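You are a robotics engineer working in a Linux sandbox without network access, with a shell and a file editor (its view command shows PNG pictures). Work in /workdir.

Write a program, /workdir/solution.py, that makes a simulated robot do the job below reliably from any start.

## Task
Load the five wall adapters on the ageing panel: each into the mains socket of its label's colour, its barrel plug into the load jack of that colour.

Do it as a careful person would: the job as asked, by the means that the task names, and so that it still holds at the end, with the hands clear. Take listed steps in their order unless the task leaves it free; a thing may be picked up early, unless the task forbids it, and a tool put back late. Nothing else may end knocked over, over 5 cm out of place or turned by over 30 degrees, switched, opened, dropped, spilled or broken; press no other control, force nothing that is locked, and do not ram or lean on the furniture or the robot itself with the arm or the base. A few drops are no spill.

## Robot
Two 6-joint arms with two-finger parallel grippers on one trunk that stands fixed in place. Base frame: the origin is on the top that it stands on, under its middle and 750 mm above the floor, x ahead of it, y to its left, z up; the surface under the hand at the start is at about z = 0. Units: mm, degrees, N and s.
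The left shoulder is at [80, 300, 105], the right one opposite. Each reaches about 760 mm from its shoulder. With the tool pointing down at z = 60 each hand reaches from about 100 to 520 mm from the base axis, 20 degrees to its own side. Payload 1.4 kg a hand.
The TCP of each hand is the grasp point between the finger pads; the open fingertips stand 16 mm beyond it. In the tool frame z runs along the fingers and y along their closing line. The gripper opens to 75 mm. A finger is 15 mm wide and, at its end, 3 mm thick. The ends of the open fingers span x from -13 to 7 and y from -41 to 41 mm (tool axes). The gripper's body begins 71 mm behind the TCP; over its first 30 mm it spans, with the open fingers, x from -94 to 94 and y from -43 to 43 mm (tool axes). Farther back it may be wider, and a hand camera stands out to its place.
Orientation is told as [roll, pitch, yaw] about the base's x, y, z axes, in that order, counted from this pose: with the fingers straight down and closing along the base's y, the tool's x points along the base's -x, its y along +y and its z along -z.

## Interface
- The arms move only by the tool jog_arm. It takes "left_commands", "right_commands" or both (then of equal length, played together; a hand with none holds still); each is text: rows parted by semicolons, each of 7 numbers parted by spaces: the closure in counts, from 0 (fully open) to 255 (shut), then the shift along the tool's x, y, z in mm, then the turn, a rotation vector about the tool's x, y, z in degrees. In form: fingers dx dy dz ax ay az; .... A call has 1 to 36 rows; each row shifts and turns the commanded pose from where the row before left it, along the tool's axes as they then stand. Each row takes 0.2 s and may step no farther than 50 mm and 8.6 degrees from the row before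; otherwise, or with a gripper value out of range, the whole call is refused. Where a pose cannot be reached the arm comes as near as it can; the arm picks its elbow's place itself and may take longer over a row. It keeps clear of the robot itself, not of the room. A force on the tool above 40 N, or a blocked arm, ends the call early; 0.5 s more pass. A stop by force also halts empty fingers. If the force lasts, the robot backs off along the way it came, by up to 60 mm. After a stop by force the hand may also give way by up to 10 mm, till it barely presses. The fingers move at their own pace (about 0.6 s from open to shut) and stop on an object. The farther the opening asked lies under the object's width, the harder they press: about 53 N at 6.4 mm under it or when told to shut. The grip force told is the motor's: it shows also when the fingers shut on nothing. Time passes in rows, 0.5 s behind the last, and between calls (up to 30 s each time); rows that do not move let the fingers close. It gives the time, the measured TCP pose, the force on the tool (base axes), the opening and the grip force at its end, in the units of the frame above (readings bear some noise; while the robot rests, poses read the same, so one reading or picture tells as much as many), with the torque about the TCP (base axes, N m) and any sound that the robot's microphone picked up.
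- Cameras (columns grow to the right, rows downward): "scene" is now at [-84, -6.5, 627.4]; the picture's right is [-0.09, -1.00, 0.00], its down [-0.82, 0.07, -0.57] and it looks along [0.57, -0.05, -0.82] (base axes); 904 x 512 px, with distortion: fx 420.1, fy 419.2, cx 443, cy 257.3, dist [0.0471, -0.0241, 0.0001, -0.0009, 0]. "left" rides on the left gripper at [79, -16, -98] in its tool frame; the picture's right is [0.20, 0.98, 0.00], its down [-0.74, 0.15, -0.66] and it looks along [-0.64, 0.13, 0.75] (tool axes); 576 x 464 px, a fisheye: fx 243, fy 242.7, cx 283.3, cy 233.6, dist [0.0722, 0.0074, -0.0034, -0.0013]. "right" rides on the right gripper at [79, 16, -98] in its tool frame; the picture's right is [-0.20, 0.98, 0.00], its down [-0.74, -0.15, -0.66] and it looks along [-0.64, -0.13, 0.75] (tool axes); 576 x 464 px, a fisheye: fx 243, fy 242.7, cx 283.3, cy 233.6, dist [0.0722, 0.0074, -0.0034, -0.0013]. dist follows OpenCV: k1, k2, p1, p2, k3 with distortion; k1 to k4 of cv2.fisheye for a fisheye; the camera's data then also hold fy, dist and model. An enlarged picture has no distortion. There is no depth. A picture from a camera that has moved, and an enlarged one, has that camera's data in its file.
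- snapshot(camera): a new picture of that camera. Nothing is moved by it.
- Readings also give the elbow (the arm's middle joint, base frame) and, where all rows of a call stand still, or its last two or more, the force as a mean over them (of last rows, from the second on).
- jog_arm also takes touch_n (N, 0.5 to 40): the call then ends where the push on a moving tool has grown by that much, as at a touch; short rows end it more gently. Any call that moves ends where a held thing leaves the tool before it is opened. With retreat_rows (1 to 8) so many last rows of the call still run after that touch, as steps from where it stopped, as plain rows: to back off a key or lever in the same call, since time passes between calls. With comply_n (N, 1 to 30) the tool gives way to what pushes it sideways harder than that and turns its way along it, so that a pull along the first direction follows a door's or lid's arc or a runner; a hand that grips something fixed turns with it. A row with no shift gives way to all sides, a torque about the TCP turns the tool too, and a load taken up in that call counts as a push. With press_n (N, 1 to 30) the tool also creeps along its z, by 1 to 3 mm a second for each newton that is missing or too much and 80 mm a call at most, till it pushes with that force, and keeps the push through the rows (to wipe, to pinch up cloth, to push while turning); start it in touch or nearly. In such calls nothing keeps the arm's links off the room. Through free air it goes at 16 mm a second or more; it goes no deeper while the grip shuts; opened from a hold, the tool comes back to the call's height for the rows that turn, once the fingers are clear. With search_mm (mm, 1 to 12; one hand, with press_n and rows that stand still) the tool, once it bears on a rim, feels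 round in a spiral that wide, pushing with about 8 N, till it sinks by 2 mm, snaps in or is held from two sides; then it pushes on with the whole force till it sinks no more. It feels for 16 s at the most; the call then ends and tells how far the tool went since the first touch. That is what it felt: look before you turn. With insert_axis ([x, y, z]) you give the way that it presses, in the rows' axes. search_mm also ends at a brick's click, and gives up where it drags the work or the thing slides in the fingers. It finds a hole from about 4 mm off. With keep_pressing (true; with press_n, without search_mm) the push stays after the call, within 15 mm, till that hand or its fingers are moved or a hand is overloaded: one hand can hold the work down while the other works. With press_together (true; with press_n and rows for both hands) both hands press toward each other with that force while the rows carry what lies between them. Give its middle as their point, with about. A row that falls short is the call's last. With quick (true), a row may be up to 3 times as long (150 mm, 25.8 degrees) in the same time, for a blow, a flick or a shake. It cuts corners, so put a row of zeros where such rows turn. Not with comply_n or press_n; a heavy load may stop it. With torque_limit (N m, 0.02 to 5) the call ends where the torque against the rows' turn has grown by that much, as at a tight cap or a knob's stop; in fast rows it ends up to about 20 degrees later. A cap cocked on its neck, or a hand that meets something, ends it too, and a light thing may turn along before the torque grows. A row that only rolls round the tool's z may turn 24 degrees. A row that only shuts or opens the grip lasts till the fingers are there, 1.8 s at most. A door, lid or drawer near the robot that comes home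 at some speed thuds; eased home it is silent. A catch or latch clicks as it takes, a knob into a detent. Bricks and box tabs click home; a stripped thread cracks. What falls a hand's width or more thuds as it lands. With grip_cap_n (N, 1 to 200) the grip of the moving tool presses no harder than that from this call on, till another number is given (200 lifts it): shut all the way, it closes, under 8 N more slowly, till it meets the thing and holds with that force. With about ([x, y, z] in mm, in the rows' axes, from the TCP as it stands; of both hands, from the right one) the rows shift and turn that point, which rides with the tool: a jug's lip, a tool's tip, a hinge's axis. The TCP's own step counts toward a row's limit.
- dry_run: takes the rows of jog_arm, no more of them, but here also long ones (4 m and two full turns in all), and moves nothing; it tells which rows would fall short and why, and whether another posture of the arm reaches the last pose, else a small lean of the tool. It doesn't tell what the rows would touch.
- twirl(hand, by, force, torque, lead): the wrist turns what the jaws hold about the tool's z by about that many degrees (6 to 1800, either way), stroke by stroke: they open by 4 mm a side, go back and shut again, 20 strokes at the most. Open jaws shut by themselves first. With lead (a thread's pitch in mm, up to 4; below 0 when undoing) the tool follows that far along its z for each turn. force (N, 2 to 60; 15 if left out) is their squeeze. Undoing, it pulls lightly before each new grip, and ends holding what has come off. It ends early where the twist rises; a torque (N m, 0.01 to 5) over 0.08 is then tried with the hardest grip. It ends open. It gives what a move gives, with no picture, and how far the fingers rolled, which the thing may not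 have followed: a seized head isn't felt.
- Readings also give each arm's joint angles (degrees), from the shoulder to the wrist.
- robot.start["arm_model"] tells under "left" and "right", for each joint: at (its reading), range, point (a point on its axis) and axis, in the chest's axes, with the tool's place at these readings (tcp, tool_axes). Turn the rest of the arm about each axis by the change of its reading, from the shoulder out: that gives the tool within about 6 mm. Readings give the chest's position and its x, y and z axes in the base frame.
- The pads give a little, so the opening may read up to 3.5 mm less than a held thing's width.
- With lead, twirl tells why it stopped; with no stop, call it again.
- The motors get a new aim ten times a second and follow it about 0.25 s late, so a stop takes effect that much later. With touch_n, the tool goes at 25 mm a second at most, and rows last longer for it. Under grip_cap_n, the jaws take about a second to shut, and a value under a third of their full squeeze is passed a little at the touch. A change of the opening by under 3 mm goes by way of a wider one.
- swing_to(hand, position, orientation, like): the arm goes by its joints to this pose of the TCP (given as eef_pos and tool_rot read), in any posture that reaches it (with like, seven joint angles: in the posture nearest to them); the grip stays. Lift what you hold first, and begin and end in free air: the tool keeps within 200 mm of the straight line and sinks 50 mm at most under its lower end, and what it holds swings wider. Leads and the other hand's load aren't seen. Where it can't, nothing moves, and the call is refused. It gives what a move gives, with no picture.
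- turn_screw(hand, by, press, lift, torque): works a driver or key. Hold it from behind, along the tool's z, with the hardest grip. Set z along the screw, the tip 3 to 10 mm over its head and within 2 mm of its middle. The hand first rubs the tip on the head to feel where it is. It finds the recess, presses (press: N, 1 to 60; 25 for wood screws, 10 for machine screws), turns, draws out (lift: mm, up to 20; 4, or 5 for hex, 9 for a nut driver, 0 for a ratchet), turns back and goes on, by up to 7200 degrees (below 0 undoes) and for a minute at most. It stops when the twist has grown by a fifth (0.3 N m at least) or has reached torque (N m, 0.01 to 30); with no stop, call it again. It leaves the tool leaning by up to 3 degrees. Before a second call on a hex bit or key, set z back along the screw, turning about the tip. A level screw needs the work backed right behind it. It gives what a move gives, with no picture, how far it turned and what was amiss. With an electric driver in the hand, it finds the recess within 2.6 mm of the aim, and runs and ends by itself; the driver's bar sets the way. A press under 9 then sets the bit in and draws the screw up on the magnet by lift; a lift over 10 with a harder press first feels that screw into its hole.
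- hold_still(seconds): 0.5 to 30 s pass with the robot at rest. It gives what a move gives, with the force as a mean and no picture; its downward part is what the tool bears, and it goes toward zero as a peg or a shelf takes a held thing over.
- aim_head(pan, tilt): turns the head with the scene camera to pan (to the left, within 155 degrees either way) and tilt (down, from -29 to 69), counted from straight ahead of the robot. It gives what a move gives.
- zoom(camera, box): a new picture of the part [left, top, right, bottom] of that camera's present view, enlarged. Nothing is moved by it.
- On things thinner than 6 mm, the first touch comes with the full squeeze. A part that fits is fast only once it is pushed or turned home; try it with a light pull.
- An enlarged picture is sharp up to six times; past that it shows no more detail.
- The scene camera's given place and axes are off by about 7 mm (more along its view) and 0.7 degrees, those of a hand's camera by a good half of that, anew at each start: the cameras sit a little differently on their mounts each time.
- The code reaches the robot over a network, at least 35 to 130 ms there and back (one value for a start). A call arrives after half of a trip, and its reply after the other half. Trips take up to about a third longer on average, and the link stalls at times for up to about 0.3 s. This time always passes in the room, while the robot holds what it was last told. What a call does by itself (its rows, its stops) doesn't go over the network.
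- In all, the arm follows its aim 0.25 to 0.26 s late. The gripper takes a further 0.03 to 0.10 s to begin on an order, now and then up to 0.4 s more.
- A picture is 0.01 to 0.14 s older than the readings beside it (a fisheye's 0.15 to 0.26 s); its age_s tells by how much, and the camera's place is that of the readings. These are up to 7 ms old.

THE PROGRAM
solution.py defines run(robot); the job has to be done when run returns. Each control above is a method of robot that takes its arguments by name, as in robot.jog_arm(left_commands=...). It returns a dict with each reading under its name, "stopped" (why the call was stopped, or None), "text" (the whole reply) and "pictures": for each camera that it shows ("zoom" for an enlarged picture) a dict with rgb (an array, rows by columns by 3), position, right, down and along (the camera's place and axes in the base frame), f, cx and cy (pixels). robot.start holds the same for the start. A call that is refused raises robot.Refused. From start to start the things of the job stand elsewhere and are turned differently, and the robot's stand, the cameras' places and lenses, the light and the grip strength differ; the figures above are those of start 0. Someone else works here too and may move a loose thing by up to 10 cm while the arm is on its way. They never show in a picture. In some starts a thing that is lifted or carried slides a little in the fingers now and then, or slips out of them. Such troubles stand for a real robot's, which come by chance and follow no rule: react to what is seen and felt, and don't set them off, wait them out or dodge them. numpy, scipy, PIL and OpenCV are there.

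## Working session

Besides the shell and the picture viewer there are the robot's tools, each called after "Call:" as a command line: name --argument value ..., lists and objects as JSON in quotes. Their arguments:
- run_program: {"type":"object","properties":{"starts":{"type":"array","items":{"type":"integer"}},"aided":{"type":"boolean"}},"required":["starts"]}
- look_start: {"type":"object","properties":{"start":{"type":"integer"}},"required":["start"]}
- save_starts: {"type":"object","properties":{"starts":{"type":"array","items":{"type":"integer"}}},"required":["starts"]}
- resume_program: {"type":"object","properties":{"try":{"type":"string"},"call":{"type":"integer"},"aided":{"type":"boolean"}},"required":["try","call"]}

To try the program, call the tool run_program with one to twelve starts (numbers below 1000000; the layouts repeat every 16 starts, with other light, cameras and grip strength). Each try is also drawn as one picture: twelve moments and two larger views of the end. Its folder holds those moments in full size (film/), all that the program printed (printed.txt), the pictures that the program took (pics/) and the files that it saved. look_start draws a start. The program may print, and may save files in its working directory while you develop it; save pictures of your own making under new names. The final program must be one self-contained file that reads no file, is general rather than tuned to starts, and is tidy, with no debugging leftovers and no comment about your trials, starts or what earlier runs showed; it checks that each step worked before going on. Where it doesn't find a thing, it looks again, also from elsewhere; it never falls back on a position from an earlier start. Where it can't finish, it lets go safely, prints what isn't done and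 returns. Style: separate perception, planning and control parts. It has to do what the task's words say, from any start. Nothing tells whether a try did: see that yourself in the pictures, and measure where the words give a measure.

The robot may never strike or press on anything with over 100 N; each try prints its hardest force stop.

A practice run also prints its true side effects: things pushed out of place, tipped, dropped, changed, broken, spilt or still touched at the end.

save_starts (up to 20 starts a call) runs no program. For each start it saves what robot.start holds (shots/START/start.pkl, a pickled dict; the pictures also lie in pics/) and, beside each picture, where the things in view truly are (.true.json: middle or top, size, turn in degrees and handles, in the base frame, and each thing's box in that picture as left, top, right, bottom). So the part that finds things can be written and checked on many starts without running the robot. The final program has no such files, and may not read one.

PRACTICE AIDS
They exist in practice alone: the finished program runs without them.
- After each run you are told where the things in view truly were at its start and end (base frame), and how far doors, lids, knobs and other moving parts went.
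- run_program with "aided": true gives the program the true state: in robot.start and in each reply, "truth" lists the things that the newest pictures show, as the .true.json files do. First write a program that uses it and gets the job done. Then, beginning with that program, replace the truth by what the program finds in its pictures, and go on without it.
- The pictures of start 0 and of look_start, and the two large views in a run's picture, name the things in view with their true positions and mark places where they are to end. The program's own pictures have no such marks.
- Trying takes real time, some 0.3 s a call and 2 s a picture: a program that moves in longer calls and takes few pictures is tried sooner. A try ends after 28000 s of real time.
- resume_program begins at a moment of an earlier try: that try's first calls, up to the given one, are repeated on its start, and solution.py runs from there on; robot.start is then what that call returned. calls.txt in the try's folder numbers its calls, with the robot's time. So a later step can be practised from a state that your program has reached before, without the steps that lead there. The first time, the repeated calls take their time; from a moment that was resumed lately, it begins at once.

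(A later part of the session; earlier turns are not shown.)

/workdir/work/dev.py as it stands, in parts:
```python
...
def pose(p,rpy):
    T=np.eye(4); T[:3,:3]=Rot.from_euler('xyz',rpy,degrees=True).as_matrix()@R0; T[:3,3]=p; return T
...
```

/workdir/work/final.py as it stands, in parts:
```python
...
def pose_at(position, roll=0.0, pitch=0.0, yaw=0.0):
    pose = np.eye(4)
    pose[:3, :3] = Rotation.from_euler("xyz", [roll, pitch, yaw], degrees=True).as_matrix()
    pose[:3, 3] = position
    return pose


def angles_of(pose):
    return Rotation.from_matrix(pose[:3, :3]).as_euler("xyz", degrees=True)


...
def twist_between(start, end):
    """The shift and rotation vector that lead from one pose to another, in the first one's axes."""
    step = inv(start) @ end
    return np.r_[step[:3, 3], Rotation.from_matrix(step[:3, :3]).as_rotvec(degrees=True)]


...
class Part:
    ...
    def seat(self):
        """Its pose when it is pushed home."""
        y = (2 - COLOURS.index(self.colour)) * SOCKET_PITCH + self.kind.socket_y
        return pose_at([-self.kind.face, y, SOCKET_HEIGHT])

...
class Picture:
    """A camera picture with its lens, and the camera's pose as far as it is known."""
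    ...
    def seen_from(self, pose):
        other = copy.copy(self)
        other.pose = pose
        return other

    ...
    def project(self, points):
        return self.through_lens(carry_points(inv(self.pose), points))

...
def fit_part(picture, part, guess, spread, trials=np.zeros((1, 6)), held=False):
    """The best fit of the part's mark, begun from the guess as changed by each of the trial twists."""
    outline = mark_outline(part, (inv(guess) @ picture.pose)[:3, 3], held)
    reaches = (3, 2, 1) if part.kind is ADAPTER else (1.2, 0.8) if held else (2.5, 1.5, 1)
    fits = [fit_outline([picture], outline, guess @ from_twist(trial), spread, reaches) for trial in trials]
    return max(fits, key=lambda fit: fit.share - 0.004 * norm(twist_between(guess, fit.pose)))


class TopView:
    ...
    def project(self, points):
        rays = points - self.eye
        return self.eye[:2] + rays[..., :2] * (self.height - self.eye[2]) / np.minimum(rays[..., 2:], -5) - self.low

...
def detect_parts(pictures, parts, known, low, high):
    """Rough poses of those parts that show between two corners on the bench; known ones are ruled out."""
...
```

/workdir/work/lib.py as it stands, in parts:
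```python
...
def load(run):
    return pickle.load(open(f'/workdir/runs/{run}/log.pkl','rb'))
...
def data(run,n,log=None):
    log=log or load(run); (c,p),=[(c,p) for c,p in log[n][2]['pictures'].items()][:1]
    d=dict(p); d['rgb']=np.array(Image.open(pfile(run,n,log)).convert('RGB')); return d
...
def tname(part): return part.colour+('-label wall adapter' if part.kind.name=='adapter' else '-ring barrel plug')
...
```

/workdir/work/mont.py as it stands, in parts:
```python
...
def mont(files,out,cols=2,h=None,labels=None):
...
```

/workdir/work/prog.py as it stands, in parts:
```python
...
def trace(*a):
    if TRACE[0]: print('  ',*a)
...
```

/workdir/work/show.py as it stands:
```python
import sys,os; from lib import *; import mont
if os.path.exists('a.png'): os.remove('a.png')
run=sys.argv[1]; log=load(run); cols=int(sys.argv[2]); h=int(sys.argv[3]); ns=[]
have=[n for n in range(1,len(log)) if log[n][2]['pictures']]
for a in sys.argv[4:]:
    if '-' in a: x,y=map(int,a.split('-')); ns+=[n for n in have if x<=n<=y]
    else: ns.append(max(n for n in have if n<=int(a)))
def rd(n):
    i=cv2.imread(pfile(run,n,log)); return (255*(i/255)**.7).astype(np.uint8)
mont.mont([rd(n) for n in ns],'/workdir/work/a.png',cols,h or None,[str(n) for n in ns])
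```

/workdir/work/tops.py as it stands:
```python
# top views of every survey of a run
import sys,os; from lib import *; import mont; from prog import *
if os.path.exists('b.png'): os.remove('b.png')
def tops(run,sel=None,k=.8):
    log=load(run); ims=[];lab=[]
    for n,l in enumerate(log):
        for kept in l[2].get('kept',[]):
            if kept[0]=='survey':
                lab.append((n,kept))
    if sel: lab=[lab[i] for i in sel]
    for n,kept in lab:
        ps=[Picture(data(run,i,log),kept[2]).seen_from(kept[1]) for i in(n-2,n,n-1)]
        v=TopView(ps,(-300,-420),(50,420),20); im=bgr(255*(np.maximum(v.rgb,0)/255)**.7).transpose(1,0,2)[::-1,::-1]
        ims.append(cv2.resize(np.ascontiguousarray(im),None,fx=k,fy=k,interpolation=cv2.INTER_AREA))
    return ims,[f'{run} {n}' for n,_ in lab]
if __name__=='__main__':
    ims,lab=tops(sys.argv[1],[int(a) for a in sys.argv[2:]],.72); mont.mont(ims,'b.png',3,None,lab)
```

Call:
run_program --starts '[0,2,3,12]' --aided true

```text
start 0: the program ran to its end; ended at 711 s after 630 calls; force stops 0; side effects: none; picture: runs/012_start0/film.png
truly, at the start (base frame, mm): red-label adapter lead middle [250.0, 28.0, 4.0]; red-label wall adapter middle [335.0, 80.0, 13.0], turned -78.0 degrees; red-ring barrel plug middle [357.0, 25.0, 6.0], turned -78.0 degrees; yellow-label adapter lead middle [209.0, 183.0, 4.0]; yellow-label wall adapter middle [295.0, 235.0, 13.0], turned -79.0 degrees; yellow-ring barrel plug middle [316.0, 180.0, 6.0], turned -79.0 degrees; green-label adapter lead middle [185.0, -170.0, 4.0]; green-label wall adapter middle [282.0, -148.0, 13.0], turned -97.0 degrees; green-ring barrel plug middle [285.0, -207.0, 6.0], turned -97.0 degrees; blue-label adapter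 lead middle [228.0, -363.0, 4.0]; blue-label wall adapter middle [303.0, -297.0, 13.0], turned -68.0 degrees; blue-ring barrel plug middle [334.0, -347.0, 6.0], turned -68.0 degrees; white-label adapter lead middle [265.0, -93.0, 3.0]; white-label wall adapter middle [350.0, -51.0, 13.0], turned -75.0 degrees; white-ring barrel plug middle [375.0, -104.0, 6.0], turned -75.0 degrees; green terminal block middle [339.0, 443.0, 19.0], turned 0.0 degrees
truly, at the end (base frame, mm): red-label adapter lead middle [309.0, 167.0, 21.0]; red-label wall adapter middle [397.0, 200.0, 42.0], turned -90.0 degrees; red-ring barrel plug middle [412.0, 148.0, 42.0], turned -90.0 degrees; yellow-label adapter lead middle [328.0, 42.0, 33.0]; yellow-label wall adapter middle [398.0, 86.0, 42.0], turned -90.0 degrees; yellow-ring barrel plug middle [412.0, 34.0, 42.0], turned -67.0 degrees; green-label adapter lead middle [309.0, -59.0, 21.0]; green-label wall adapter middle [397.0, -28.0, 42.0], turned -90.0 degrees; green-ring barrel plug middle [412.0, -80.0, 42.0], turned -90.0 degrees; blue-label adapter lead middle [310.0, -178.0, 21.0]; blue-label wall adapter middle [397.0, -142.0, 42.0], turned -90.0 degrees; blue-ring barrel plug middle [412.0, -194.0, 42.0], turned -90.0 degrees; white-label adapter lead middle [325.0, -298.0, 32.0]; white-label wall adapter middle [397.0, -256.0, 42.0], turned -90.0 degrees; white-ring barrel plug middle [412.0, -308.0, 42.0], turned 90.0 degrees; green terminal block middle [339.0, 443.0, 19.0], turned 0.0 degrees
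Not done: []
real 1033s cpu 81s calls 631

start 2: the program ran to its end; ended at 717 s after 726 calls; force stops 0; side effects: none; picture: runs/012_start2/film.png
truly, at the start (base frame, mm): red-label adapter lead middle [219.0, 75.0, 4.0]; red-label wall adapter middle [274.0, 159.0, 13.0], turned -53.0 degrees; red-ring barrel plug middle [317.0, 119.0, 6.0], turned -53.0 degrees; yellow-label adapter lead middle [185.0, 324.0, 4.0]; yellow-label wall adapter middle [284.0, 310.0, 13.0], turned -117.0 degrees; yellow-ring barrel plug middle [267.0, 254.0, 6.0], turned -117.0 degrees; green-label adapter lead middle [257.0, -179.0, 4.0]; green-label wall adapter middle [339.0, -122.0, 13.0], turned -75.0 degrees; green-ring barrel plug middle [364.0, -175.0, 6.0], turned -75.0 degrees; blue-label adapter lead middle [250.0, -312.0, 4.0]; blue-label wall adapter middle [338.0, -264.0, 13.0], turned -81.0 degrees; blue-ring barrel plug middle [357.0, -320.0, 6.0], turned -81.0 degrees; white-label adapter lead middle [271.0, -9.0, 4.0]; white-label wall adapter middle [353.0, 49.0, 13.0], turned -74.0 degrees; white-ring barrel plug middle [378.0, -4.0, 6.0], turned -74.0 degrees; green terminal block middle [339.0, 493.0, 19.0], turned 0.0 degrees
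truly, at the end (base frame, mm): red-label adapter lead middle [308.0, 218.0, 22.0]; red-label wall adapter middle [397.0, 250.0, 42.0], turned -90.0 degrees; red-ring barrel plug middle [412.0, 198.0, 42.0], turned -90.0 degrees; yellow-label adapter lead middle [257.0, 183.0, 25.0]; yellow-label wall adapter middle [397.0, 136.0, 42.0], turned -90.0 degrees; yellow-ring barrel plug middle [267.0, 254.0, 6.0], turned -117.0 degrees; green-label adapter lead middle [309.0, -9.0, 21.0]; green-label wall adapter middle [397.0, 22.0, 41.0], turned -90.0 degrees; green-ring barrel plug middle [412.0, -30.0, 42.0], turned -90.0 degrees; blue-label adapter lead middle [310.0, -128.0, 21.0]; blue-label wall adapter middle [397.0, -92.0, 41.0], turned -90.0 degrees; blue-ring barrel plug middle [412.0, -144.0, 42.0], turned -90.0 degrees; white-label adapter lead middle [319.0, -247.0, 32.0]; white-label wall adapter middle [397.0, -206.0, 42.0], turned -90.0 degrees; white-ring barrel plug middle [412.0, -258.0, 41.0], turned 90.0 degrees; copper rod coil middle [275.0, 495.0, 23.0], turned -90.0 degrees
Setback: the yellow barrel plug has moved
Setback: the yellow barrel plug isn't where it was seen
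Setback: the yellow barrel plug isn't where it was seen
Setback: the yellow barrel plug isn't where it was seen
Not done: ['yellow barrel plug']
real 1081s cpu 135s calls 727

start 3: the program ran to its end; ended at 610 s after 581 calls; force stops 0; side effects: none; picture: runs/012_start3/film.png
truly, at the start (base frame, mm): red-label adapter lead middle [265.0, 177.0, 4.0]; red-label wall adapter middle [350.0, 230.0, 13.0], turned -78.0 degrees; red-ring barrel plug middle [373.0, 175.0, 6.0], turned -78.0 degrees; yellow-label adapter lead middle [256.0, 315.0, 4.0]; yellow-label wall adapter middle [350.0, 349.0, 13.0], turned -90.0 degrees; yellow-ring barrel plug middle [361.0, 291.0, 6.0], turned -90.0 degrees; green-label adapter lead middle [197.0, -79.0, 4.0]; green-label wall adapter middle [289.0, -41.0, 13.0], turned -87.0 degrees; green-ring barrel plug middle [302.0, -99.0, 6.0], turned -87.0 degrees; blue-label adapter lead middle [235.0, -252.0, 4.0]; blue-label wall adapter middle [321.0, -202.0, 13.0], turned -79.0 degrees; blue-ring barrel plug middle [342.0, -257.0, 6.0], turned -79.0 degrees; white-label adapter lead middle [232.0, 13.0, 3.0]; white-label wall adapter middle [304.0, 74.0, 13.0], turned -61.0 degrees; white-ring barrel plug middle [341.0, 28.0, 6.0], turned -61.0 degrees; burn-in chart middle [619.0, 237.0, 94.0], turned -86.0 degrees
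truly, at the end (base frame, mm): red-label adapter lead middle [309.0, 268.0, 21.0]; red-label wall adapter middle [398.0, 300.0, 42.0], turned -90.0 degrees; red-ring barrel plug middle [412.0, 248.0, 42.0], turned -90.0 degrees; yellow-label adapter lead middle [325.0, 141.0, 33.0]; yellow-label wall adapter middle [397.0, 186.0, 42.0], turned -90.0 degrees; yellow-ring barrel plug middle [412.0, 134.0, 42.0], turned -135.0 degrees; green-label adapter lead middle [201.0, -108.0, 3.0]; green-label wall adapter middle [294.0, -91.0, 13.0], turned -78.0 degrees; green-ring barrel plug middle [303.0, -113.0, 6.0], turned -80.0 degrees; blue-label adapter lead middle [308.0, -83.0, 31.0]; blue-label wall adapter middle [397.0, -42.0, 42.0], turned -90.0 degrees; blue-ring barrel plug middle [412.0, -94.0, 42.0], turned -90.0 degrees; white-label adapter lead middle [324.0, -194.0, 34.0]; white-label wall adapter middle [397.0, -156.0, 42.0], turned -90.0 degrees; white-ring barrel plug middle [412.0, -208.0, 42.0], turned 90.0 degrees; green terminal block middle [339.0, 543.0, 19.0], turned 0.0 degrees
Not done: ['green adapter', 'green barrel plug']
real 968s cpu 117s calls 582

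start 12: the program ran to its end; ended at 730 s after 698 calls; force stops 0; side effects: none; picture: runs/012_start12/film.png
truly, at the start (base frame, mm): red-label adapter lead middle [198.0, 34.0, 4.0]; red-label wall adapter middle [281.0, 91.0, 13.0], turned -76.0 degrees; red-ring barrel plug middle [305.0, 37.0, 6.0], turned -76.0 degrees; yellow-label adapter lead middle [255.0, 237.0, 4.0]; yellow-label wall adapter middle [352.0, 260.0, 13.0], turned -97.0 degrees; yellow-ring barrel plug middle [356.0, 201.0, 6.0], turned -97.0 degrees; green-label adapter lead middle [205.0, -197.0, 4.0]; green-label wall adapter middle [302.0, -170.0, 13.0], turned -94.0 degrees; green-ring barrel plug middle [308.0, -228.0, 6.0], turned -94.0 degrees; blue-label adapter lead middle [244.0, -314.0, 4.0]; blue-label wall adapter middle [344.0, -314.0, 13.0], turned -110.0 degrees; blue-ring barrel plug middle [334.0, -372.0, 6.0], turned -110.0 degrees; white-label adapter lead middle [245.0, -115.0, 4.0]; white-label wall adapter middle [322.0, -51.0, 13.0], turned -70.0 degrees; white-ring barrel plug middle [351.0, -102.0, 6.0], turned -70.0 degrees; green terminal block middle [339.0, 443.0, 19.0], turned 0.0 degrees
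truly, at the end (base frame, mm): red-label adapter lead middle [309.0, 168.0, 21.0]; red-label wall adapter middle [397.0, 200.0, 42.0], turned -90.0 degrees; red-ring barrel plug middle [412.0, 148.0, 42.0], turned -90.0 degrees; yellow-label adapter lead middle [329.0, 46.0, 33.0]; yellow-label wall adapter middle [397.0, 86.0, 42.0], turned -90.0 degrees; yellow-ring barrel plug middle [412.0, 34.0, 42.0], turned 90.0 degrees; green-label adapter lead middle [309.0, -59.0, 21.0]; green-label wall adapter middle [397.0, -28.0, 42.0], turned -90.0 degrees; green-ring barrel plug middle [412.0, -80.0, 42.0], turned -90.0 degrees; blue-label adapter lead middle [310.0, -177.0, 21.0]; blue-label wall adapter middle [398.0, -142.0, 42.0], turned -90.0 degrees; blue-ring barrel plug middle [412.0, -194.0, 42.0], turned -90.0 degrees; white-label adapter lead middle [321.0, -298.0, 31.0]; white-label wall adapter middle [398.0, -256.0, 42.0], turned -90.0 degrees; white-ring barrel plug middle [412.0, -308.0, 41.0], turned -18.0 degrees; green terminal block middle [339.0, 443.0, 19.0], turned 0.0 degrees
Not done: []
real 1112s cpu 90s calls 699
```

```bash
cd /workdir/work; cat > sm.sh <<'E'
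#!/bin/bash
# short story of runs
for r in "$@"; do echo "== $r"; grep "MOVE\|PRINT\|TEXT\|MISSING \['\|REFUSED\|NOTE" ../runs/$r/trace.txt | grep -v "TEXT \['heard: snap'\]\|arm was blocked" | sed 's/barrel //; s/\.0 / /g; s/\. / /g; s/\.\]/]/g; s/MOVE //; s/the commanded pose is now the measured one//' | cut -c1-170; done
E
chmod +x sm.sh; ./sm.sh 012_start0 012_start2 012_start3 012_start12; python3 tops.py 012_start0
```

```text
== 012_start0
[38] yellow adapter left [-136 283] 12 -> [-140 355] 0 grip 25 0 8 0 False
[70] yellow plug left [-113 230] 0 -> [-140 299] 0 grip 30 0 8 0 False
[103] red adapter left [-94 129] 14 -> [-32 250] 0 grip 25 0 8 0 False
[149] red plug left [-72 80] -34 -> [-17 198] 0 grip 30 0 8 0 False
[203] blue plug right [-98 -293] 36 -> [-140 -376] 0 grip 30 0 8 0 False
[235] blue adapter right [-126 -249] 22 -> [-140 -320] 0 grip 25 0 8 0 False
[265] white adapter right [-82 -2] 16 -> [-32 -206] 0 grip 25 0 8 0 False
[312] white plug right [-57 -79] -14 -> [-17 -258] 0 grip 30 0 8 0 False
[356] green adapter right [-149 -98] -6 -> [-32 22] 0 grip 25 0 8 0 False
[405] green plug right [-141 -150] -50 -> [-17 -30] 0 grip 30 0 8 0 False
[445] yellow adapter left [-146 355] 0 -> [-32 136] 0 grip 25 0 8 0 False
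[491] yellow plug left [-133 278] 48 -> [-17 84] 0 grip 30 0 8 0 True
[540] blue adapter right [-146 -321] 4 -> [-32 -92] 0 grip 25 0 8 0 False
[589] blue plug right [-147 -335] -88 -> [-17 -144] 0 grip 30 0 8 0 False
[630] PRINT Not done: []
== 012_start2
[38] yellow adapter left [-145 313] -28 -> [-140 355] 0 grip 25 0 8 0 False
[84] yellow plug left [-164 254] -34 -> [-140 299] 0 grip 10 0 8 0 False
[95] PRINT Setback: the yellow plug has moved
[127] yellow adapter left [-145 355] 0 -> [-140 380] 0 grip 25 0 8 0 False
[225] red adapter left [-156 155] 36 -> [-32 250] 0 grip 25 0 8 0 False
[272] red plug left [-112 125] -16 -> [-17 198] 0 grip 30 0 8 0 False
[314] blue plug right [-73 -319] 18 -> [-140 -376] 0 grip 30 0 8 0 False
[346] blue adapter right [-93 -265] 12 -> [-140 -320] 0 grip 25 0 8 0 False
[376] white adapter right [-79 48] 16 -> [-32 -206] 0 grip 25 0 8 0 False
[422] white plug right [-44 -26] 32 -> [-17 -258] 0 grip 30 0 8 0 False
[469] green adapter right [-92 -124] 14 -> [-32 22] 0 grip 25 0 8 0 False
[517] green plug right [-64 -168] -36 -> [-17 -30] 0 grip 35 -3 8 0 True
[563] yellow adapter left [-147 379] 0 -> [-32 136] 0 grip 25 0 8 0 False
[612] yellow plug left [-162 256] -164 -> [-160 140] 35 grip 20 -3 8 180 True
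[616] PRINT Setback: the yellow plug isn't where it was seen
[623] yellow plug left [-162 256] -164 -> [-160 140] 35 grip 20 -3 4 180 True
[627] PRINT Setback: the yellow plug isn't where it was seen
[634] blue adapter right [-144 -320] 4 -> [-32 -92] 0 grip 25 0 8 0 False
[677] blue plug right [-146 -337] -88 -> [-17 -144] 0 grip 30 0 8 0 False
[717] yellow plug left [-162 255] -162 -> [-160 140] 35 grip 0 0 8 180 True
[721] PRINT Setback: the yellow plug isn't where it was seen
[726] PRINT Not done: ['yellow plug']
== 012_start3
[38] yellow adapter left [-82 300] 0 -> [-140 355] 0 grip 25 0 8 0 False
[70] yellow plug left [-69 239] -14 -> [-140 299] 0 grip 30 0 8 0 False
[100] red adapter left [-80 179] 14 -> [-32 250] 0 grip 25 0 8 0 False
[147] red plug left [-56 125] -8 -> [-17 198] 0 grip 30 0 8 0 False
[195] blue plug right [-87 -308] 16 -> [-140 -376] 0 grip 30 0 8 0 False
[219] TEXT ["right hand out of reach, approached as far as the arm can: row 5 (row 5: the arm would meet the robot's body; short by 8 mm and 0 degrees)"]
[228] blue adapter right [-109 -253] 14 -> [-140 -320] 0 grip 25 0 8 0 False
[258] white adapter right [-126 22] 32 -> [-32 -206] 0 grip 25 0 8 0 False
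[323] yellow adapter left [-146 353] 0 -> [-32 136] 0 grip 25 0 8 0 False
[369] yellow plug left [-133 279] 48 -> [-17 84] 0 grip 30 0 8 0 True
[444] blue adapter right [-145 -322] 4 -> [-32 -92] 0 grip 25 0 8 0 False
[490] blue plug right [-147 -319] -86 -> [-17 -144] 0 grip 30 0 8 0 False
[528] MISSING ['green plug']
[530] white plug right [-77 -43] 30 -> [-17 -258] 0 grip 30 -3 8 0 False
[581] PRINT Not done: ['green adapter', 'green plug']
== 012_start12
[38] yellow adapter left [-78 311] -8 -> [-140 355] 0 grip 25 0 8 0 False
[62] TEXT ["left hand out of reach, approached as far as the arm can: row 3 (row 3: the arm would meet the robot's body; short by 8 mm and 0 degrees)"]
[77] yellow adapter left [-147 355] 0 -> [-140 380] 0 grip 20 0 8 0 False
[115] yellow plug left [-74 249] -12 -> [-120 309] 0 grip 30 0 8 0 False
[148] red adapter left [-150 139] 16 -> [-32 250] 0 grip 25 0 8 0 False
[194] red plug left [-123 93] -42 -> [-17 198] 0 grip 30 0 8 0 False
[245] blue plug right [-94 -322] -18 -> [-140 -376] 0 grip 30 0 8 0 False
[277] blue adapter right [-86 -262] -18 -> [-140 -320] 0 grip 25 0 8 0 False
[307] white adapter right [-109 -2] 24 -> [-32 -206] 0 grip 25 0 8 0 False
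[357] white plug right [-71 -66] 32 -> [-17 -258] 0 grip 30 0 8 0 False
[410] green adapter right [-129 -120] -2 -> [-32 22] 0 grip 25 0 8 0 False
[459] green plug right [-118 -171] -50 -> [-17 -30] 0 grip 30 0 8 0 True
[507] yellow adapter left [-147 380] 0 -> [-32 136] 0 grip 25 0 8 0 False
[556] yellow plug left [-123 289] 42 -> [-17 84] 0 grip 30 0 8 0 True
[605] blue adapter right [-148 -320] 0 -> [-32 -92] 0 grip 25 0 8 0 False
[651] blue plug right [-147 -336] -86 -> [-17 -144] 0 grip 30 0 8 0 False
[698] PRINT Not done: []
```

View /workdir/work/b.png

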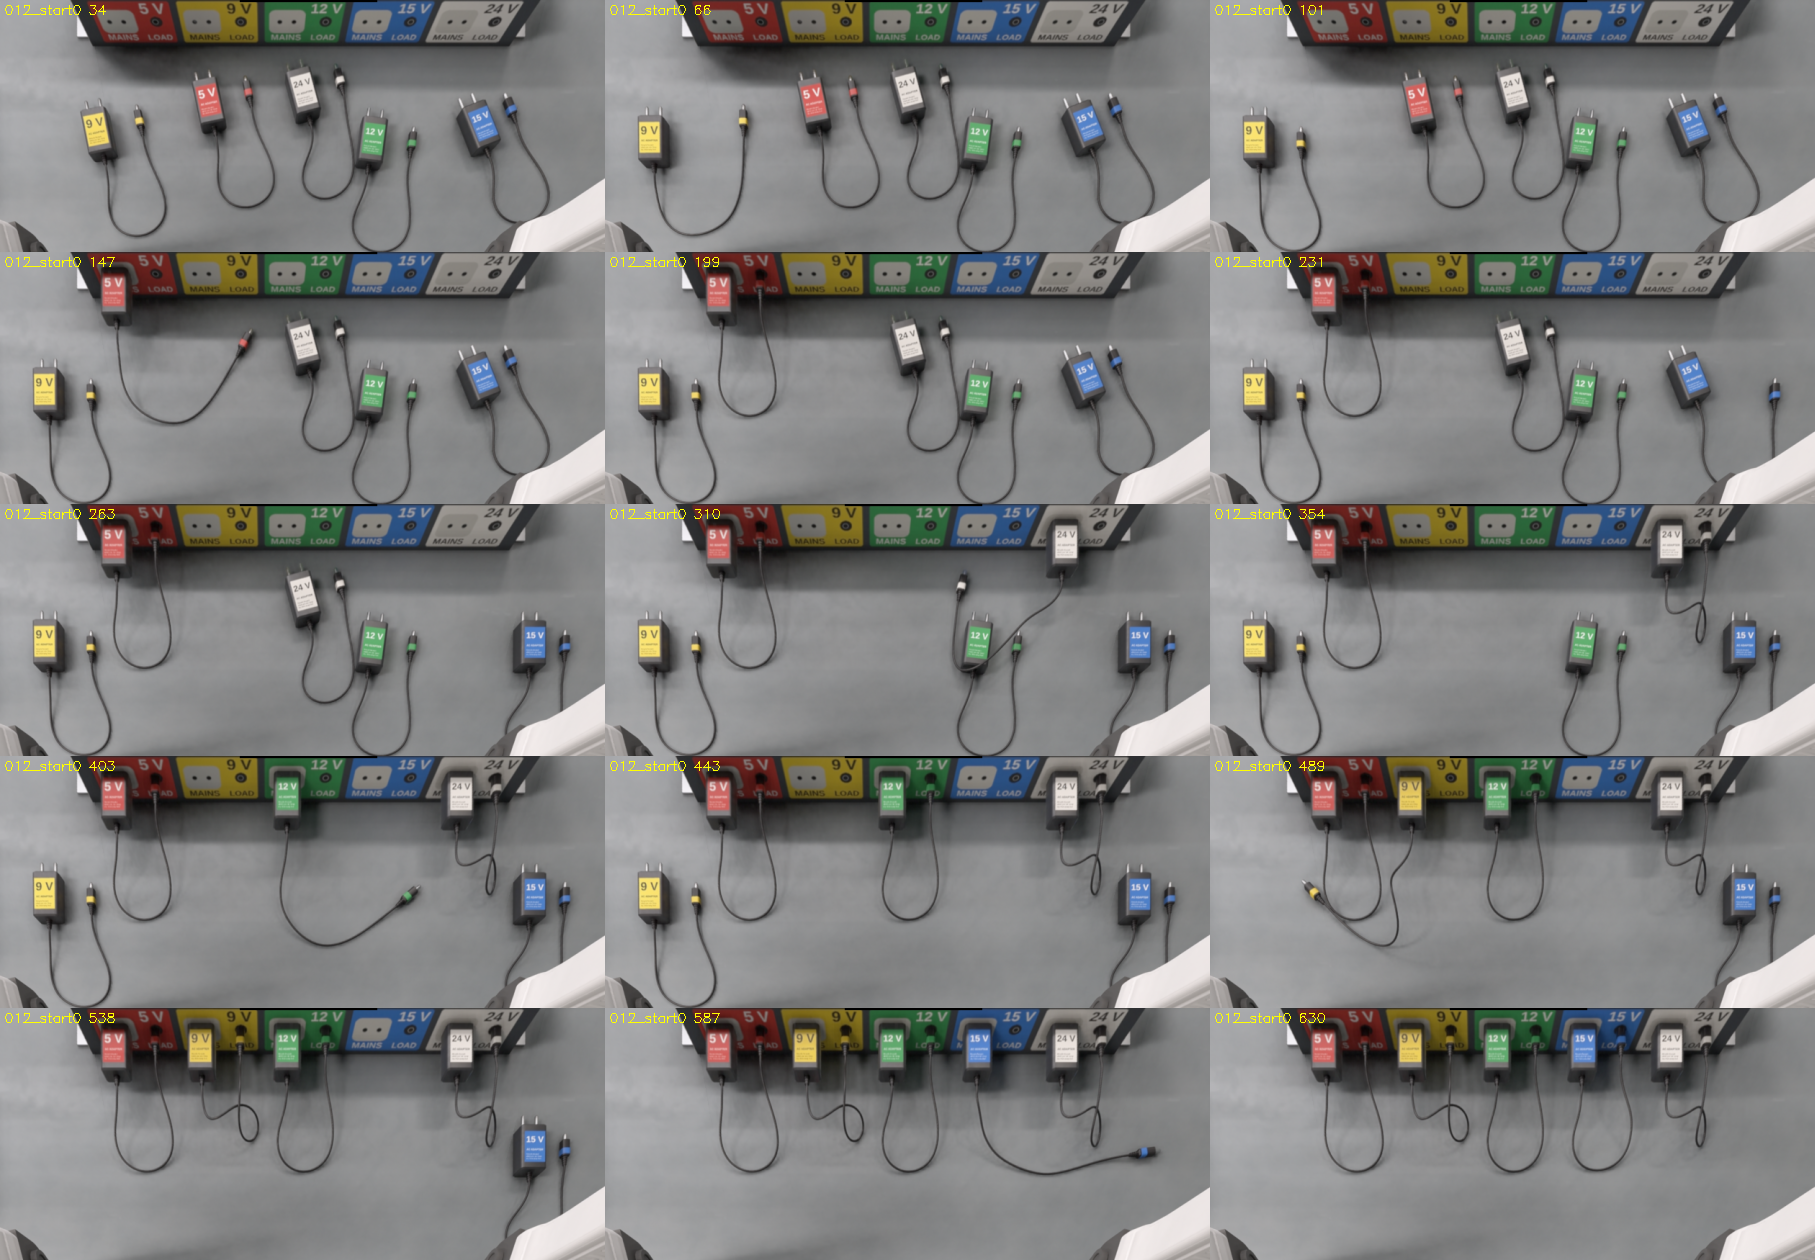

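```bash
cd /workdir/work; python3 - <<'E'
from tops import *
a,la=tops('012_start3',[6,7,11],.72); b,lb=tops('012_start2',[1,3,12],.72)
mont.mont(a+b,'b.png',3,None,la+lb)
E
sed -n '/^\[84\]/,/^\[100\]/p' ../runs/012_start2/trace.txt | grep -v 'fix' | cut -c1-170 | head -20; grep 'detect' ../runs/012_start3/trace.txt | sed -n '/^\[30[0-9]\]/p'; sed -n '/^\[60[0-9]\]/,/^\[617\]/p' ../runs/012_start2/trace.txt | grep -v 'fix' | cut -c1-170 | head -12; python3 show.py 012_start2 4 330 84-95 614-616
```

```text
[84] MOVE yellow barrel plug left [-164. 254.] -34.0 -> [-140. 299.] 0.0 grip 10.0 0.0 8.0 0.0 False
[86] look left [-0.3 0.02 -0.1 -0.2 -0.03 -0.33]
[87] detect yellow barrel plug [-162.2 255.66 -26. ] 0.99
[88] measure 0.98 [-160.63 256.33 5.13] [-0.55 1.47 -27.17] [1.12 1.29 -0.37 -0.54 1.47 -1.16]
[90] sag [-0.13 0.1 -0.13 0.14 0.02 -0.01]
[91] look left [-0.82 -0.25 0.56 0.1 -0.13 0.25]
[92] measure 0.98 [-160.51 256.25 4.83] [-0.44 1.11 -27.43] [0.15 -0.01 -0.29 0.12 -0.36 -0.26]
[92] miss [2.04 0.17 0.63 -0.09 -0.41 -0. ]
[93] sag [-0.22 -0.03 -0.18 0.34 -0.05 -0.04]
[94] look left [-3.22 -0.11 -1.81 0.42 0.91 0.06]
[95] measure 0.38 [-158.83 255.18 6.16] [-2.47 8.94 -25.4 ] [1.95 -0.18 1.37 -2.21 7.78 2.22]
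[95] PRINT Setback: the yellow barrel plug has moved
[100] detect red adapter [-156. 155.3 36. ] 0.94
[305] detect yellow adapter [-145.7 353. 0. ] 1.0
[305] detect green adapter [-137. -141.8 14. ] 0.92
[305] detect blue adapter [-145.2 -321.7 4. ] 0.95
[305] detect yellow barrel plug [-144.84 294.64 -2. ] 0.91
[305] detect green barrel plug [-126.66 -164.46 -168. ] 0.48
[305] detect blue barrel plug [-143.52 -376.68 0. ] 0.91
[305] detect white barrel plug [-308.82 -329.54 -136. ] 0.77
[600] TEXT ['heard: snap']
[601] look left [-0.85 0.19 -0.24 -0.13 -0.27 -0.01]
[602] measure 1.0 [-32.12 136.1 41.88] [0.18 -0.61 0.09] [0.02 0.01 -0.02 0.02 0.03 0.02]
[602] GAP 0.12 24 True [-0.12 0.1 -0.12 0.18 -0.61 0.09]
[605] look left [-0.67 1.37 0.65 0.07 0.08 -0.13]
[606] measure 1.0 [-32.1 136.35 42.08] [0.05 -0.6 0.01] [-0.1 0.35 0.08 0.05 -0.6 0.01]
[606] SEEN GAP 0.09859090792622283
[610] detect blue adapter [-143.7 -319.7 4. ] 0.95
[610] detect yellow barrel plug [-161.86 255.88 -164. ] 0.78
[610] detect blue barrel plug [-142.18 -372.82 6. ] 0.86
[610] MISSING []
[612] MOVE yellow barrel plug left [-162. 256.] -164.0 -> [-160. 140.] 35.0 grip 20.0 -3.0 8.0 180.0 True
```

View /workdir/work/b.png

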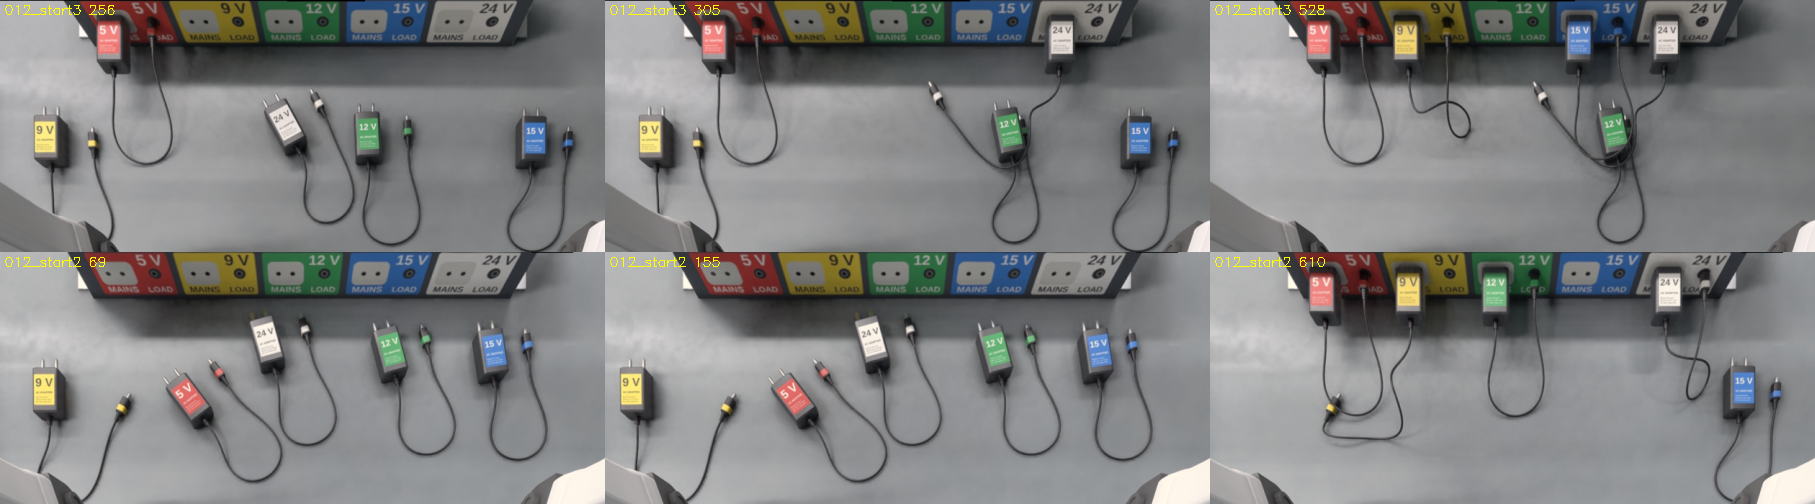

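View /workdir/work/a.png

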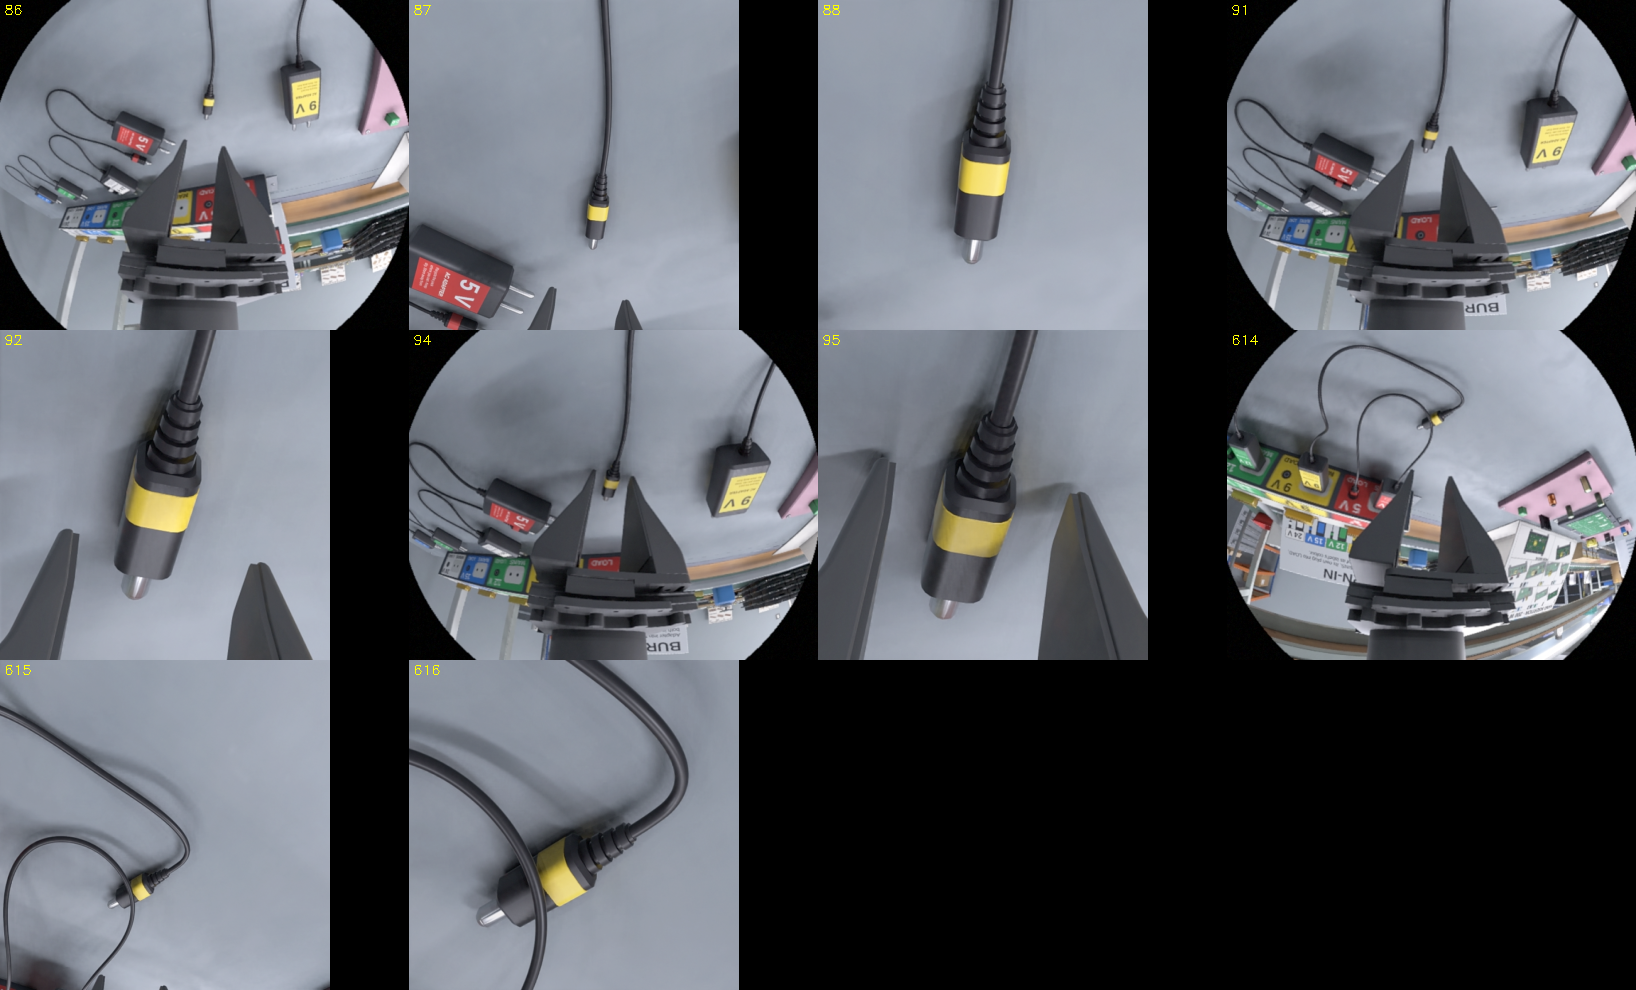

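```bash
cd /workdir/work; cat > t_sur.py <<'E'
# every survey of the given runs against the truth
import sys,prog; from prog import *; from lib import *
def surveys(run):
    log=load(run); truth={}
    for n,l in enumerate(log):
        for t in l[2].get('truth') or []: truth[t['name']]=t
        for kept in l[2].get('kept',[]):
            if kept[0]=='survey': yield n,log,kept,dict(truth)
def shift_of(run):
    log=load(run)
    for l in log[::-1]:
        for t in l[2].get('truth') or []:
            if t['name'].endswith('wall adapter') and abs(t['centre'][2]-42)<1.5 and abs(t['centre'][0]-397.4)<1.5:
                return pose_at([-429.4,Part(t['name'].split('-')[0],ADAPTER).seat[1,3]-t['centre'][1],0])
def true_pose(B,t,q): return B@pose_at(t['centre'],yaw=t['yaw']+90)
if __name__=='__main__':
    sc={}
    prog.trace=lambda *a: sc.__setitem__(a[1],a[3]) if a[0]=='detect' else None
    E={ADAPTER:[],PLUG:[]}
    for run in sys.argv[1:]:
        B=shift_of(run)
        for n,log,kept,truth in surveys(run):
            ps=[Picture(data(run,i,log),kept[2]).seen_from(kept[1]) for i in(n-2,n-1,n)]
            want=[p for p in PARTS if p not in kept[3]]; sc.clear()
            got=detect_parts(ps,want,kept[3],BENCH_LOW,BENCH_HIGH)
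            for q in want:
                T=true_pose(B,truth[tname(q)],q)
                if q not in got: print(run,n,q,'MISSED',sc.get(str(q)),T[:3,3].round(),round(angles_of(T)[2])); continue
                e=twist_between(T,got[q])[[0,1,5]]
                if norm(e[:2])>8 or abs(e[2])>25: print(run,n,q,'OFF',e.round(),sc[str(q)],T[:3,3].round(),round(angles_of(T)[2]),got[q][:2,3].round())
                else: E[q.kind].append([*abs(e),sc[str(q)]])
    for k,v in E.items(): print(k.name,len(v),'pct 2/50/95',*np.percentile(v,[2,50,95],axis=0))
E
export OMP_NUM_THREADS=1; time (python3 t_sur.py 012_start0 012_start2 011_start1 > /tmp/p0.txt 2>&1 & python3 t_sur.py 012_start3 012_start12 011_start0 >/tmp/p1.txt 2>&1; wait); cat /tmp/p0.txt /tmp/p1.txt; python3 show.py 012_start3 3 500 303-305
```

```text
012_start0 310 white barrel plug OFF [ -1.   0. 178.] 0.86 [-57. -79.   6.] 168 [-57. -79.]
012_start0 489 yellow barrel plug OFF [  -0.    4. -175.] 0.86 [-136.  281.    7.] -137 [-133.  278.]
012_start2 420 white barrel plug OFF [   0.    1. -172.] 0.84 [-44. -25.   6.] -156 [-44. -26.]
012_start2 610 yellow barrel plug OFF [  -0.    2. -137.] 0.78 [-162.  254.    6.] -27 [-162.  256.]
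012_start2 621 yellow barrel plug OFF [  -0.    2. -137.] 0.77 [-162.  254.    6.] -27 [-162.  256.]
012_start2 632 yellow barrel plug OFF [  -0.    2. -137.] 0.77 [-162.  254.    6.] -27 [-162.  256.]
012_start2 675 yellow barrel plug OFF [  -0.    2. -137.] 0.76 [-162.  254.    6.] -27 [-162.  256.]
012_start2 715 yellow barrel plug OFF [  -0.    1. -135.] 0.78 [-162.  254.    6.] -27 [-162.  255.]
012_start2 726 yellow barrel plug OFF [  -0.    2. -137.] 0.77 [-162.  254.    6.] -27 [-162.  256.]
011_start1 167 white barrel plug OFF [   0.   -1. -175.] 0.68 [-83. -44.   6.] -157 [-84. -43.]
adapter 125 pct 2/50/95 [0.11 0.01 0.   0.67] [1.59 0.7  1.   0.95] [3.01 3.06 4.   1.  ]
barrel plug 136 pct 2/50/95 [0.11 0.08 0.   0.72] [0.59 1.32 6.   0.87] [ 1.4   3.97 13.25  0.94]
012_start3 305 green barrel plug OFF [  -1.   -1. -179.] 0.48 [-126. -163.    6.] 11 [-127. -164.]
012_start3 305 white barrel plug OFF [341. 141.  15.] 0.77 [-78. -41.   6.] -151 [-309. -330.]
012_start3 367 yellow barrel plug OFF [   0.    5. -178.] 0.88 [-136.  282.    6.] -134 [-133.  279.]
012_start3 367 green barrel plug OFF [  -1.   -1. -179.] 0.48 [-126. -163.    6.] 11 [-127. -164.]
012_start3 367 white barrel plug OFF [341. 141.  15.] 0.77 [-78. -41.   6.] -151 [-309. -329.]
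012_start3 410 white barrel plug OFF [341. 141.  15.] 0.77 [-78. -41.   6.] -151 [-309. -330.]
012_start3 488 white barrel plug OFF [  -1.    2. -179.] 0.75 [-78. -41.   6.] -151 [-77. -42.]
012_start3 528 green barrel plug MISSED 0.28 [-126. -163.    6.] 11
012_start3 528 white barrel plug OFF [ -0.   2. 180.] 0.77 [-78. -41.   6.] -150 [-77. -43.]
012_start3 581 green barrel plug OFF [  -0.   -2. -176.] 0.46 [-126. -163.    6.] 10 [-126. -165.]
012_start12 355 white barrel plug OFF [  -1.    3. -174.] 0.8 [-73. -64.   7.] -154 [-71. -66.]
012_start12 554 yellow barrel plug OFF [  1.   1. 179.] 0.77 [-123.  290.    6.] -137 [-123.  289.]
011_start0 200 yellow adapter OFF [ 8. -3. -2.] 0.67 [-107.  214.   26.] 10 [-99. 212.]
011_start0 200 yellow barrel plug MISSED None [-112.  231.    6.] 23
011_start0 212 yellow adapter OFF [ 8. -3. -2.] 0.68 [-107.  214.   26.] 10 [-99. 212.]
011_start0 212 yellow barrel plug MISSED None [-112.  231.    6.] 23
011_start0 224 yellow adapter OFF [ 8. -3. -2.] 0.67 [-107.  214.   26.] 10 [-99. 212.]
011_start0 224 yellow barrel plug MISSED None [-112.  231.    6.] 23
011_start0 236 yellow adapter OFF [ 8. -3. -2.] 0.68 [-107.  214.   26.] 10 [-99. 212.]
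011_start0 236 yellow barrel plug MISSED None [-112.  231.    6.] 23
011_start0 248 yellow adapter OFF [ 8. -3. -2.] 0.67 [-107.  214.   26.] 10 [-99. 212.]
011_start0 248 yellow barrel plug MISSED None [-112.  231.    6.] 23
011_start0 260 yellow adapter OFF [ 8. -3. -2.] 0.68 [-107.  214.   26.] 10 [-99. 212.]
011_start0 260 yellow barrel plug MISSED None [-112.  231.    6.] 23
011_start0 272 yellow adapter OFF [ 8. -3. -2.] 0.67 [-107.  214.   26.] 10 [-99. 212.]
011_start0 272 yellow barrel plug MISSED None [-112.  231.    6.] 23
011_start0 284 yellow adapter OFF [ 8. -3. -2.] 0.67 [-107.  214.   26.] 10 [-99. 212.]
011_start0 284 yellow barrel plug MISSED None [-112.  231.    6.] 23
011_start0 309 yellow barrel plug MISSED None [-112.  231.    6.] 23
011_start0 321 yellow adapter OFF [ 8. -3. -2.] 0.66 [-107.  214.   26.] 10 [-99. 212.]
011_start0 321 yellow barrel plug MISSED None [-112.  231.    6.] 23
011_start0 346 yellow adapter OFF [ 8. -3. -2.] 0.67 [-107.  214.   26.] 10 [-99. 212.]
011_start0 346 yellow barrel plug MISSED None [-112.  231.    6.] 23
011_start0 371 yellow barrel plug MISSED None [-112.  231.    6.] 23
011_start0 383 yellow barrel plug MISSED None [-112.  231.    6.] 23
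adapter 144 pct 2/50/95 [0.1  0.   0.   0.65] [1.47 1.03 1.   0.95] [2.91 3.03 4.   1.  ]
barrel plug 143 pct 2/50/95 [0.08 0.03 0.   0.72] [0.51 1.58 5.   0.86] [ 1.76  3.6  14.    0.92]
real	0m56.596s
user	1m39.522s
sys	0m3.507s
```

View /workdir/work/a.png

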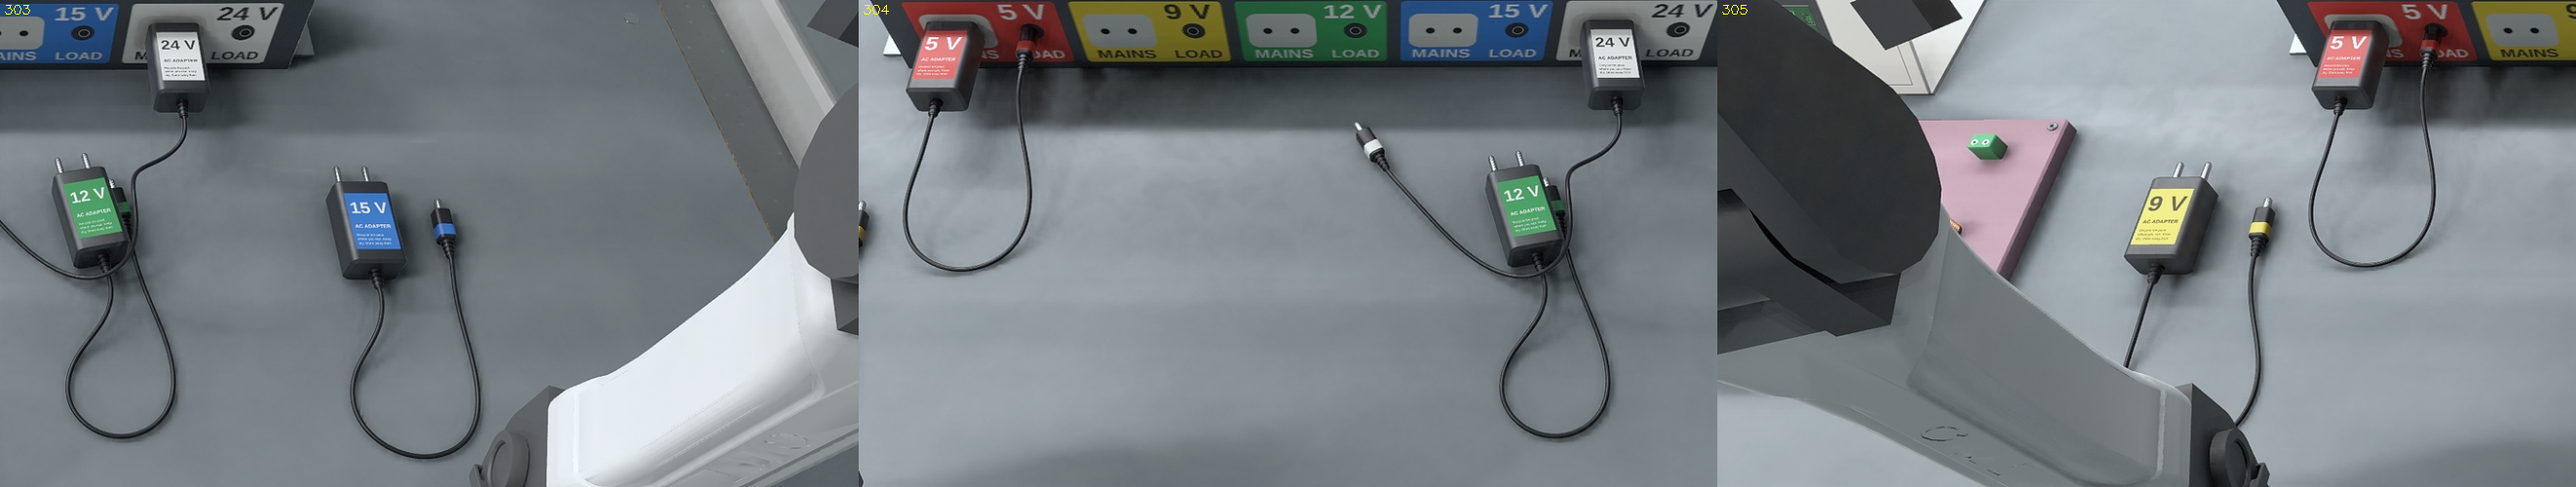

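```bash
cd /workdir/work; cat > t_gap.py <<'E'
from t_sur import *
TRACE[0]=False
def standing_out(picture, part):
    trials = np.outer(-np.arange(0, part.kind.depth, 4), np.eye(6)[0])
    fit = fit_part(picture, part, part.seat, (3, 0.5, 0.05, 1, 0.3, 0.5), trials)
    return part.seat[0, 3] - fit.pose[0, 3], fit.share
for run in sys.argv[1:]:
    n,log,kept,truth=list(surveys(run))[-1]
    ps=[Picture(data(run,i,log),kept[2]).seen_from(kept[1]) for i in(n-2,n-1,n)]
    o=[]
    for q in PARTS:
        p=min(ps,key=lambda p:norm(p.project(q.seat[:3,3])-p.size/2))
        o.append('%.1f/%.2f'%standing_out(p,q))
    print(run,*o)
E
python3 t_gap.py 012_start0 012_start2 012_start3 012_start12 011_start1; grep -h 'SEEN GAP' ../runs/012_start*/trace.txt | awk '{printf "%.1f ", $4}'
```

```text
012_start0 0.1/1.00 -0.2/0.97 -0.0/1.00 0.2/0.87 0.1/1.00 -0.2/0.42 -0.2/0.69 -0.2/0.44 -0.1/0.54 0.0/0.84
012_start2 0.0/0.96 0.2/1.00 0.6/0.99 0.6/1.00 0.4/0.93 -0.2/0.54 10.9/0.44 -0.5/0.69 -0.2/0.58 0.6/0.94
012_start3 -0.2/0.99 0.2/0.99 15.1/0.21 0.3/0.96 0.1/1.00 0.1/0.64 -0.4/0.76 0.7/0.12 -0.4/0.54 0.2/0.87
012_start12 0.2/0.99 -0.1/1.00 0.0/0.91 -0.1/0.94 -0.1/0.96 -0.3/0.56 -0.3/0.69 -0.1/0.69 -0.5/0.71 0.7/0.86
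011_start1 0.2/0.99 0.1/0.97 0.6/0.97 0.2/0.97 0.6/0.93 -0.4/0.63 0.4/0.38 -0.2/0.56 -0.1/0.42 0.2/0.80
-0.1 -0.3 0.0 0.0 -0.1 -0.8 -0.1 -0.4 0.1 -0.7 -0.0 -0.4 -0.3 1.4 0.1 -0.2 0.2 -0.2 -0.3 -0.9 0.1 -0.3 0.0 0.5 -0.0 -1.0 0.1 0.3 0.8 -0.1 -0.0 0.0 0.4 -0.7 0.1 -0.9 0.1 
```

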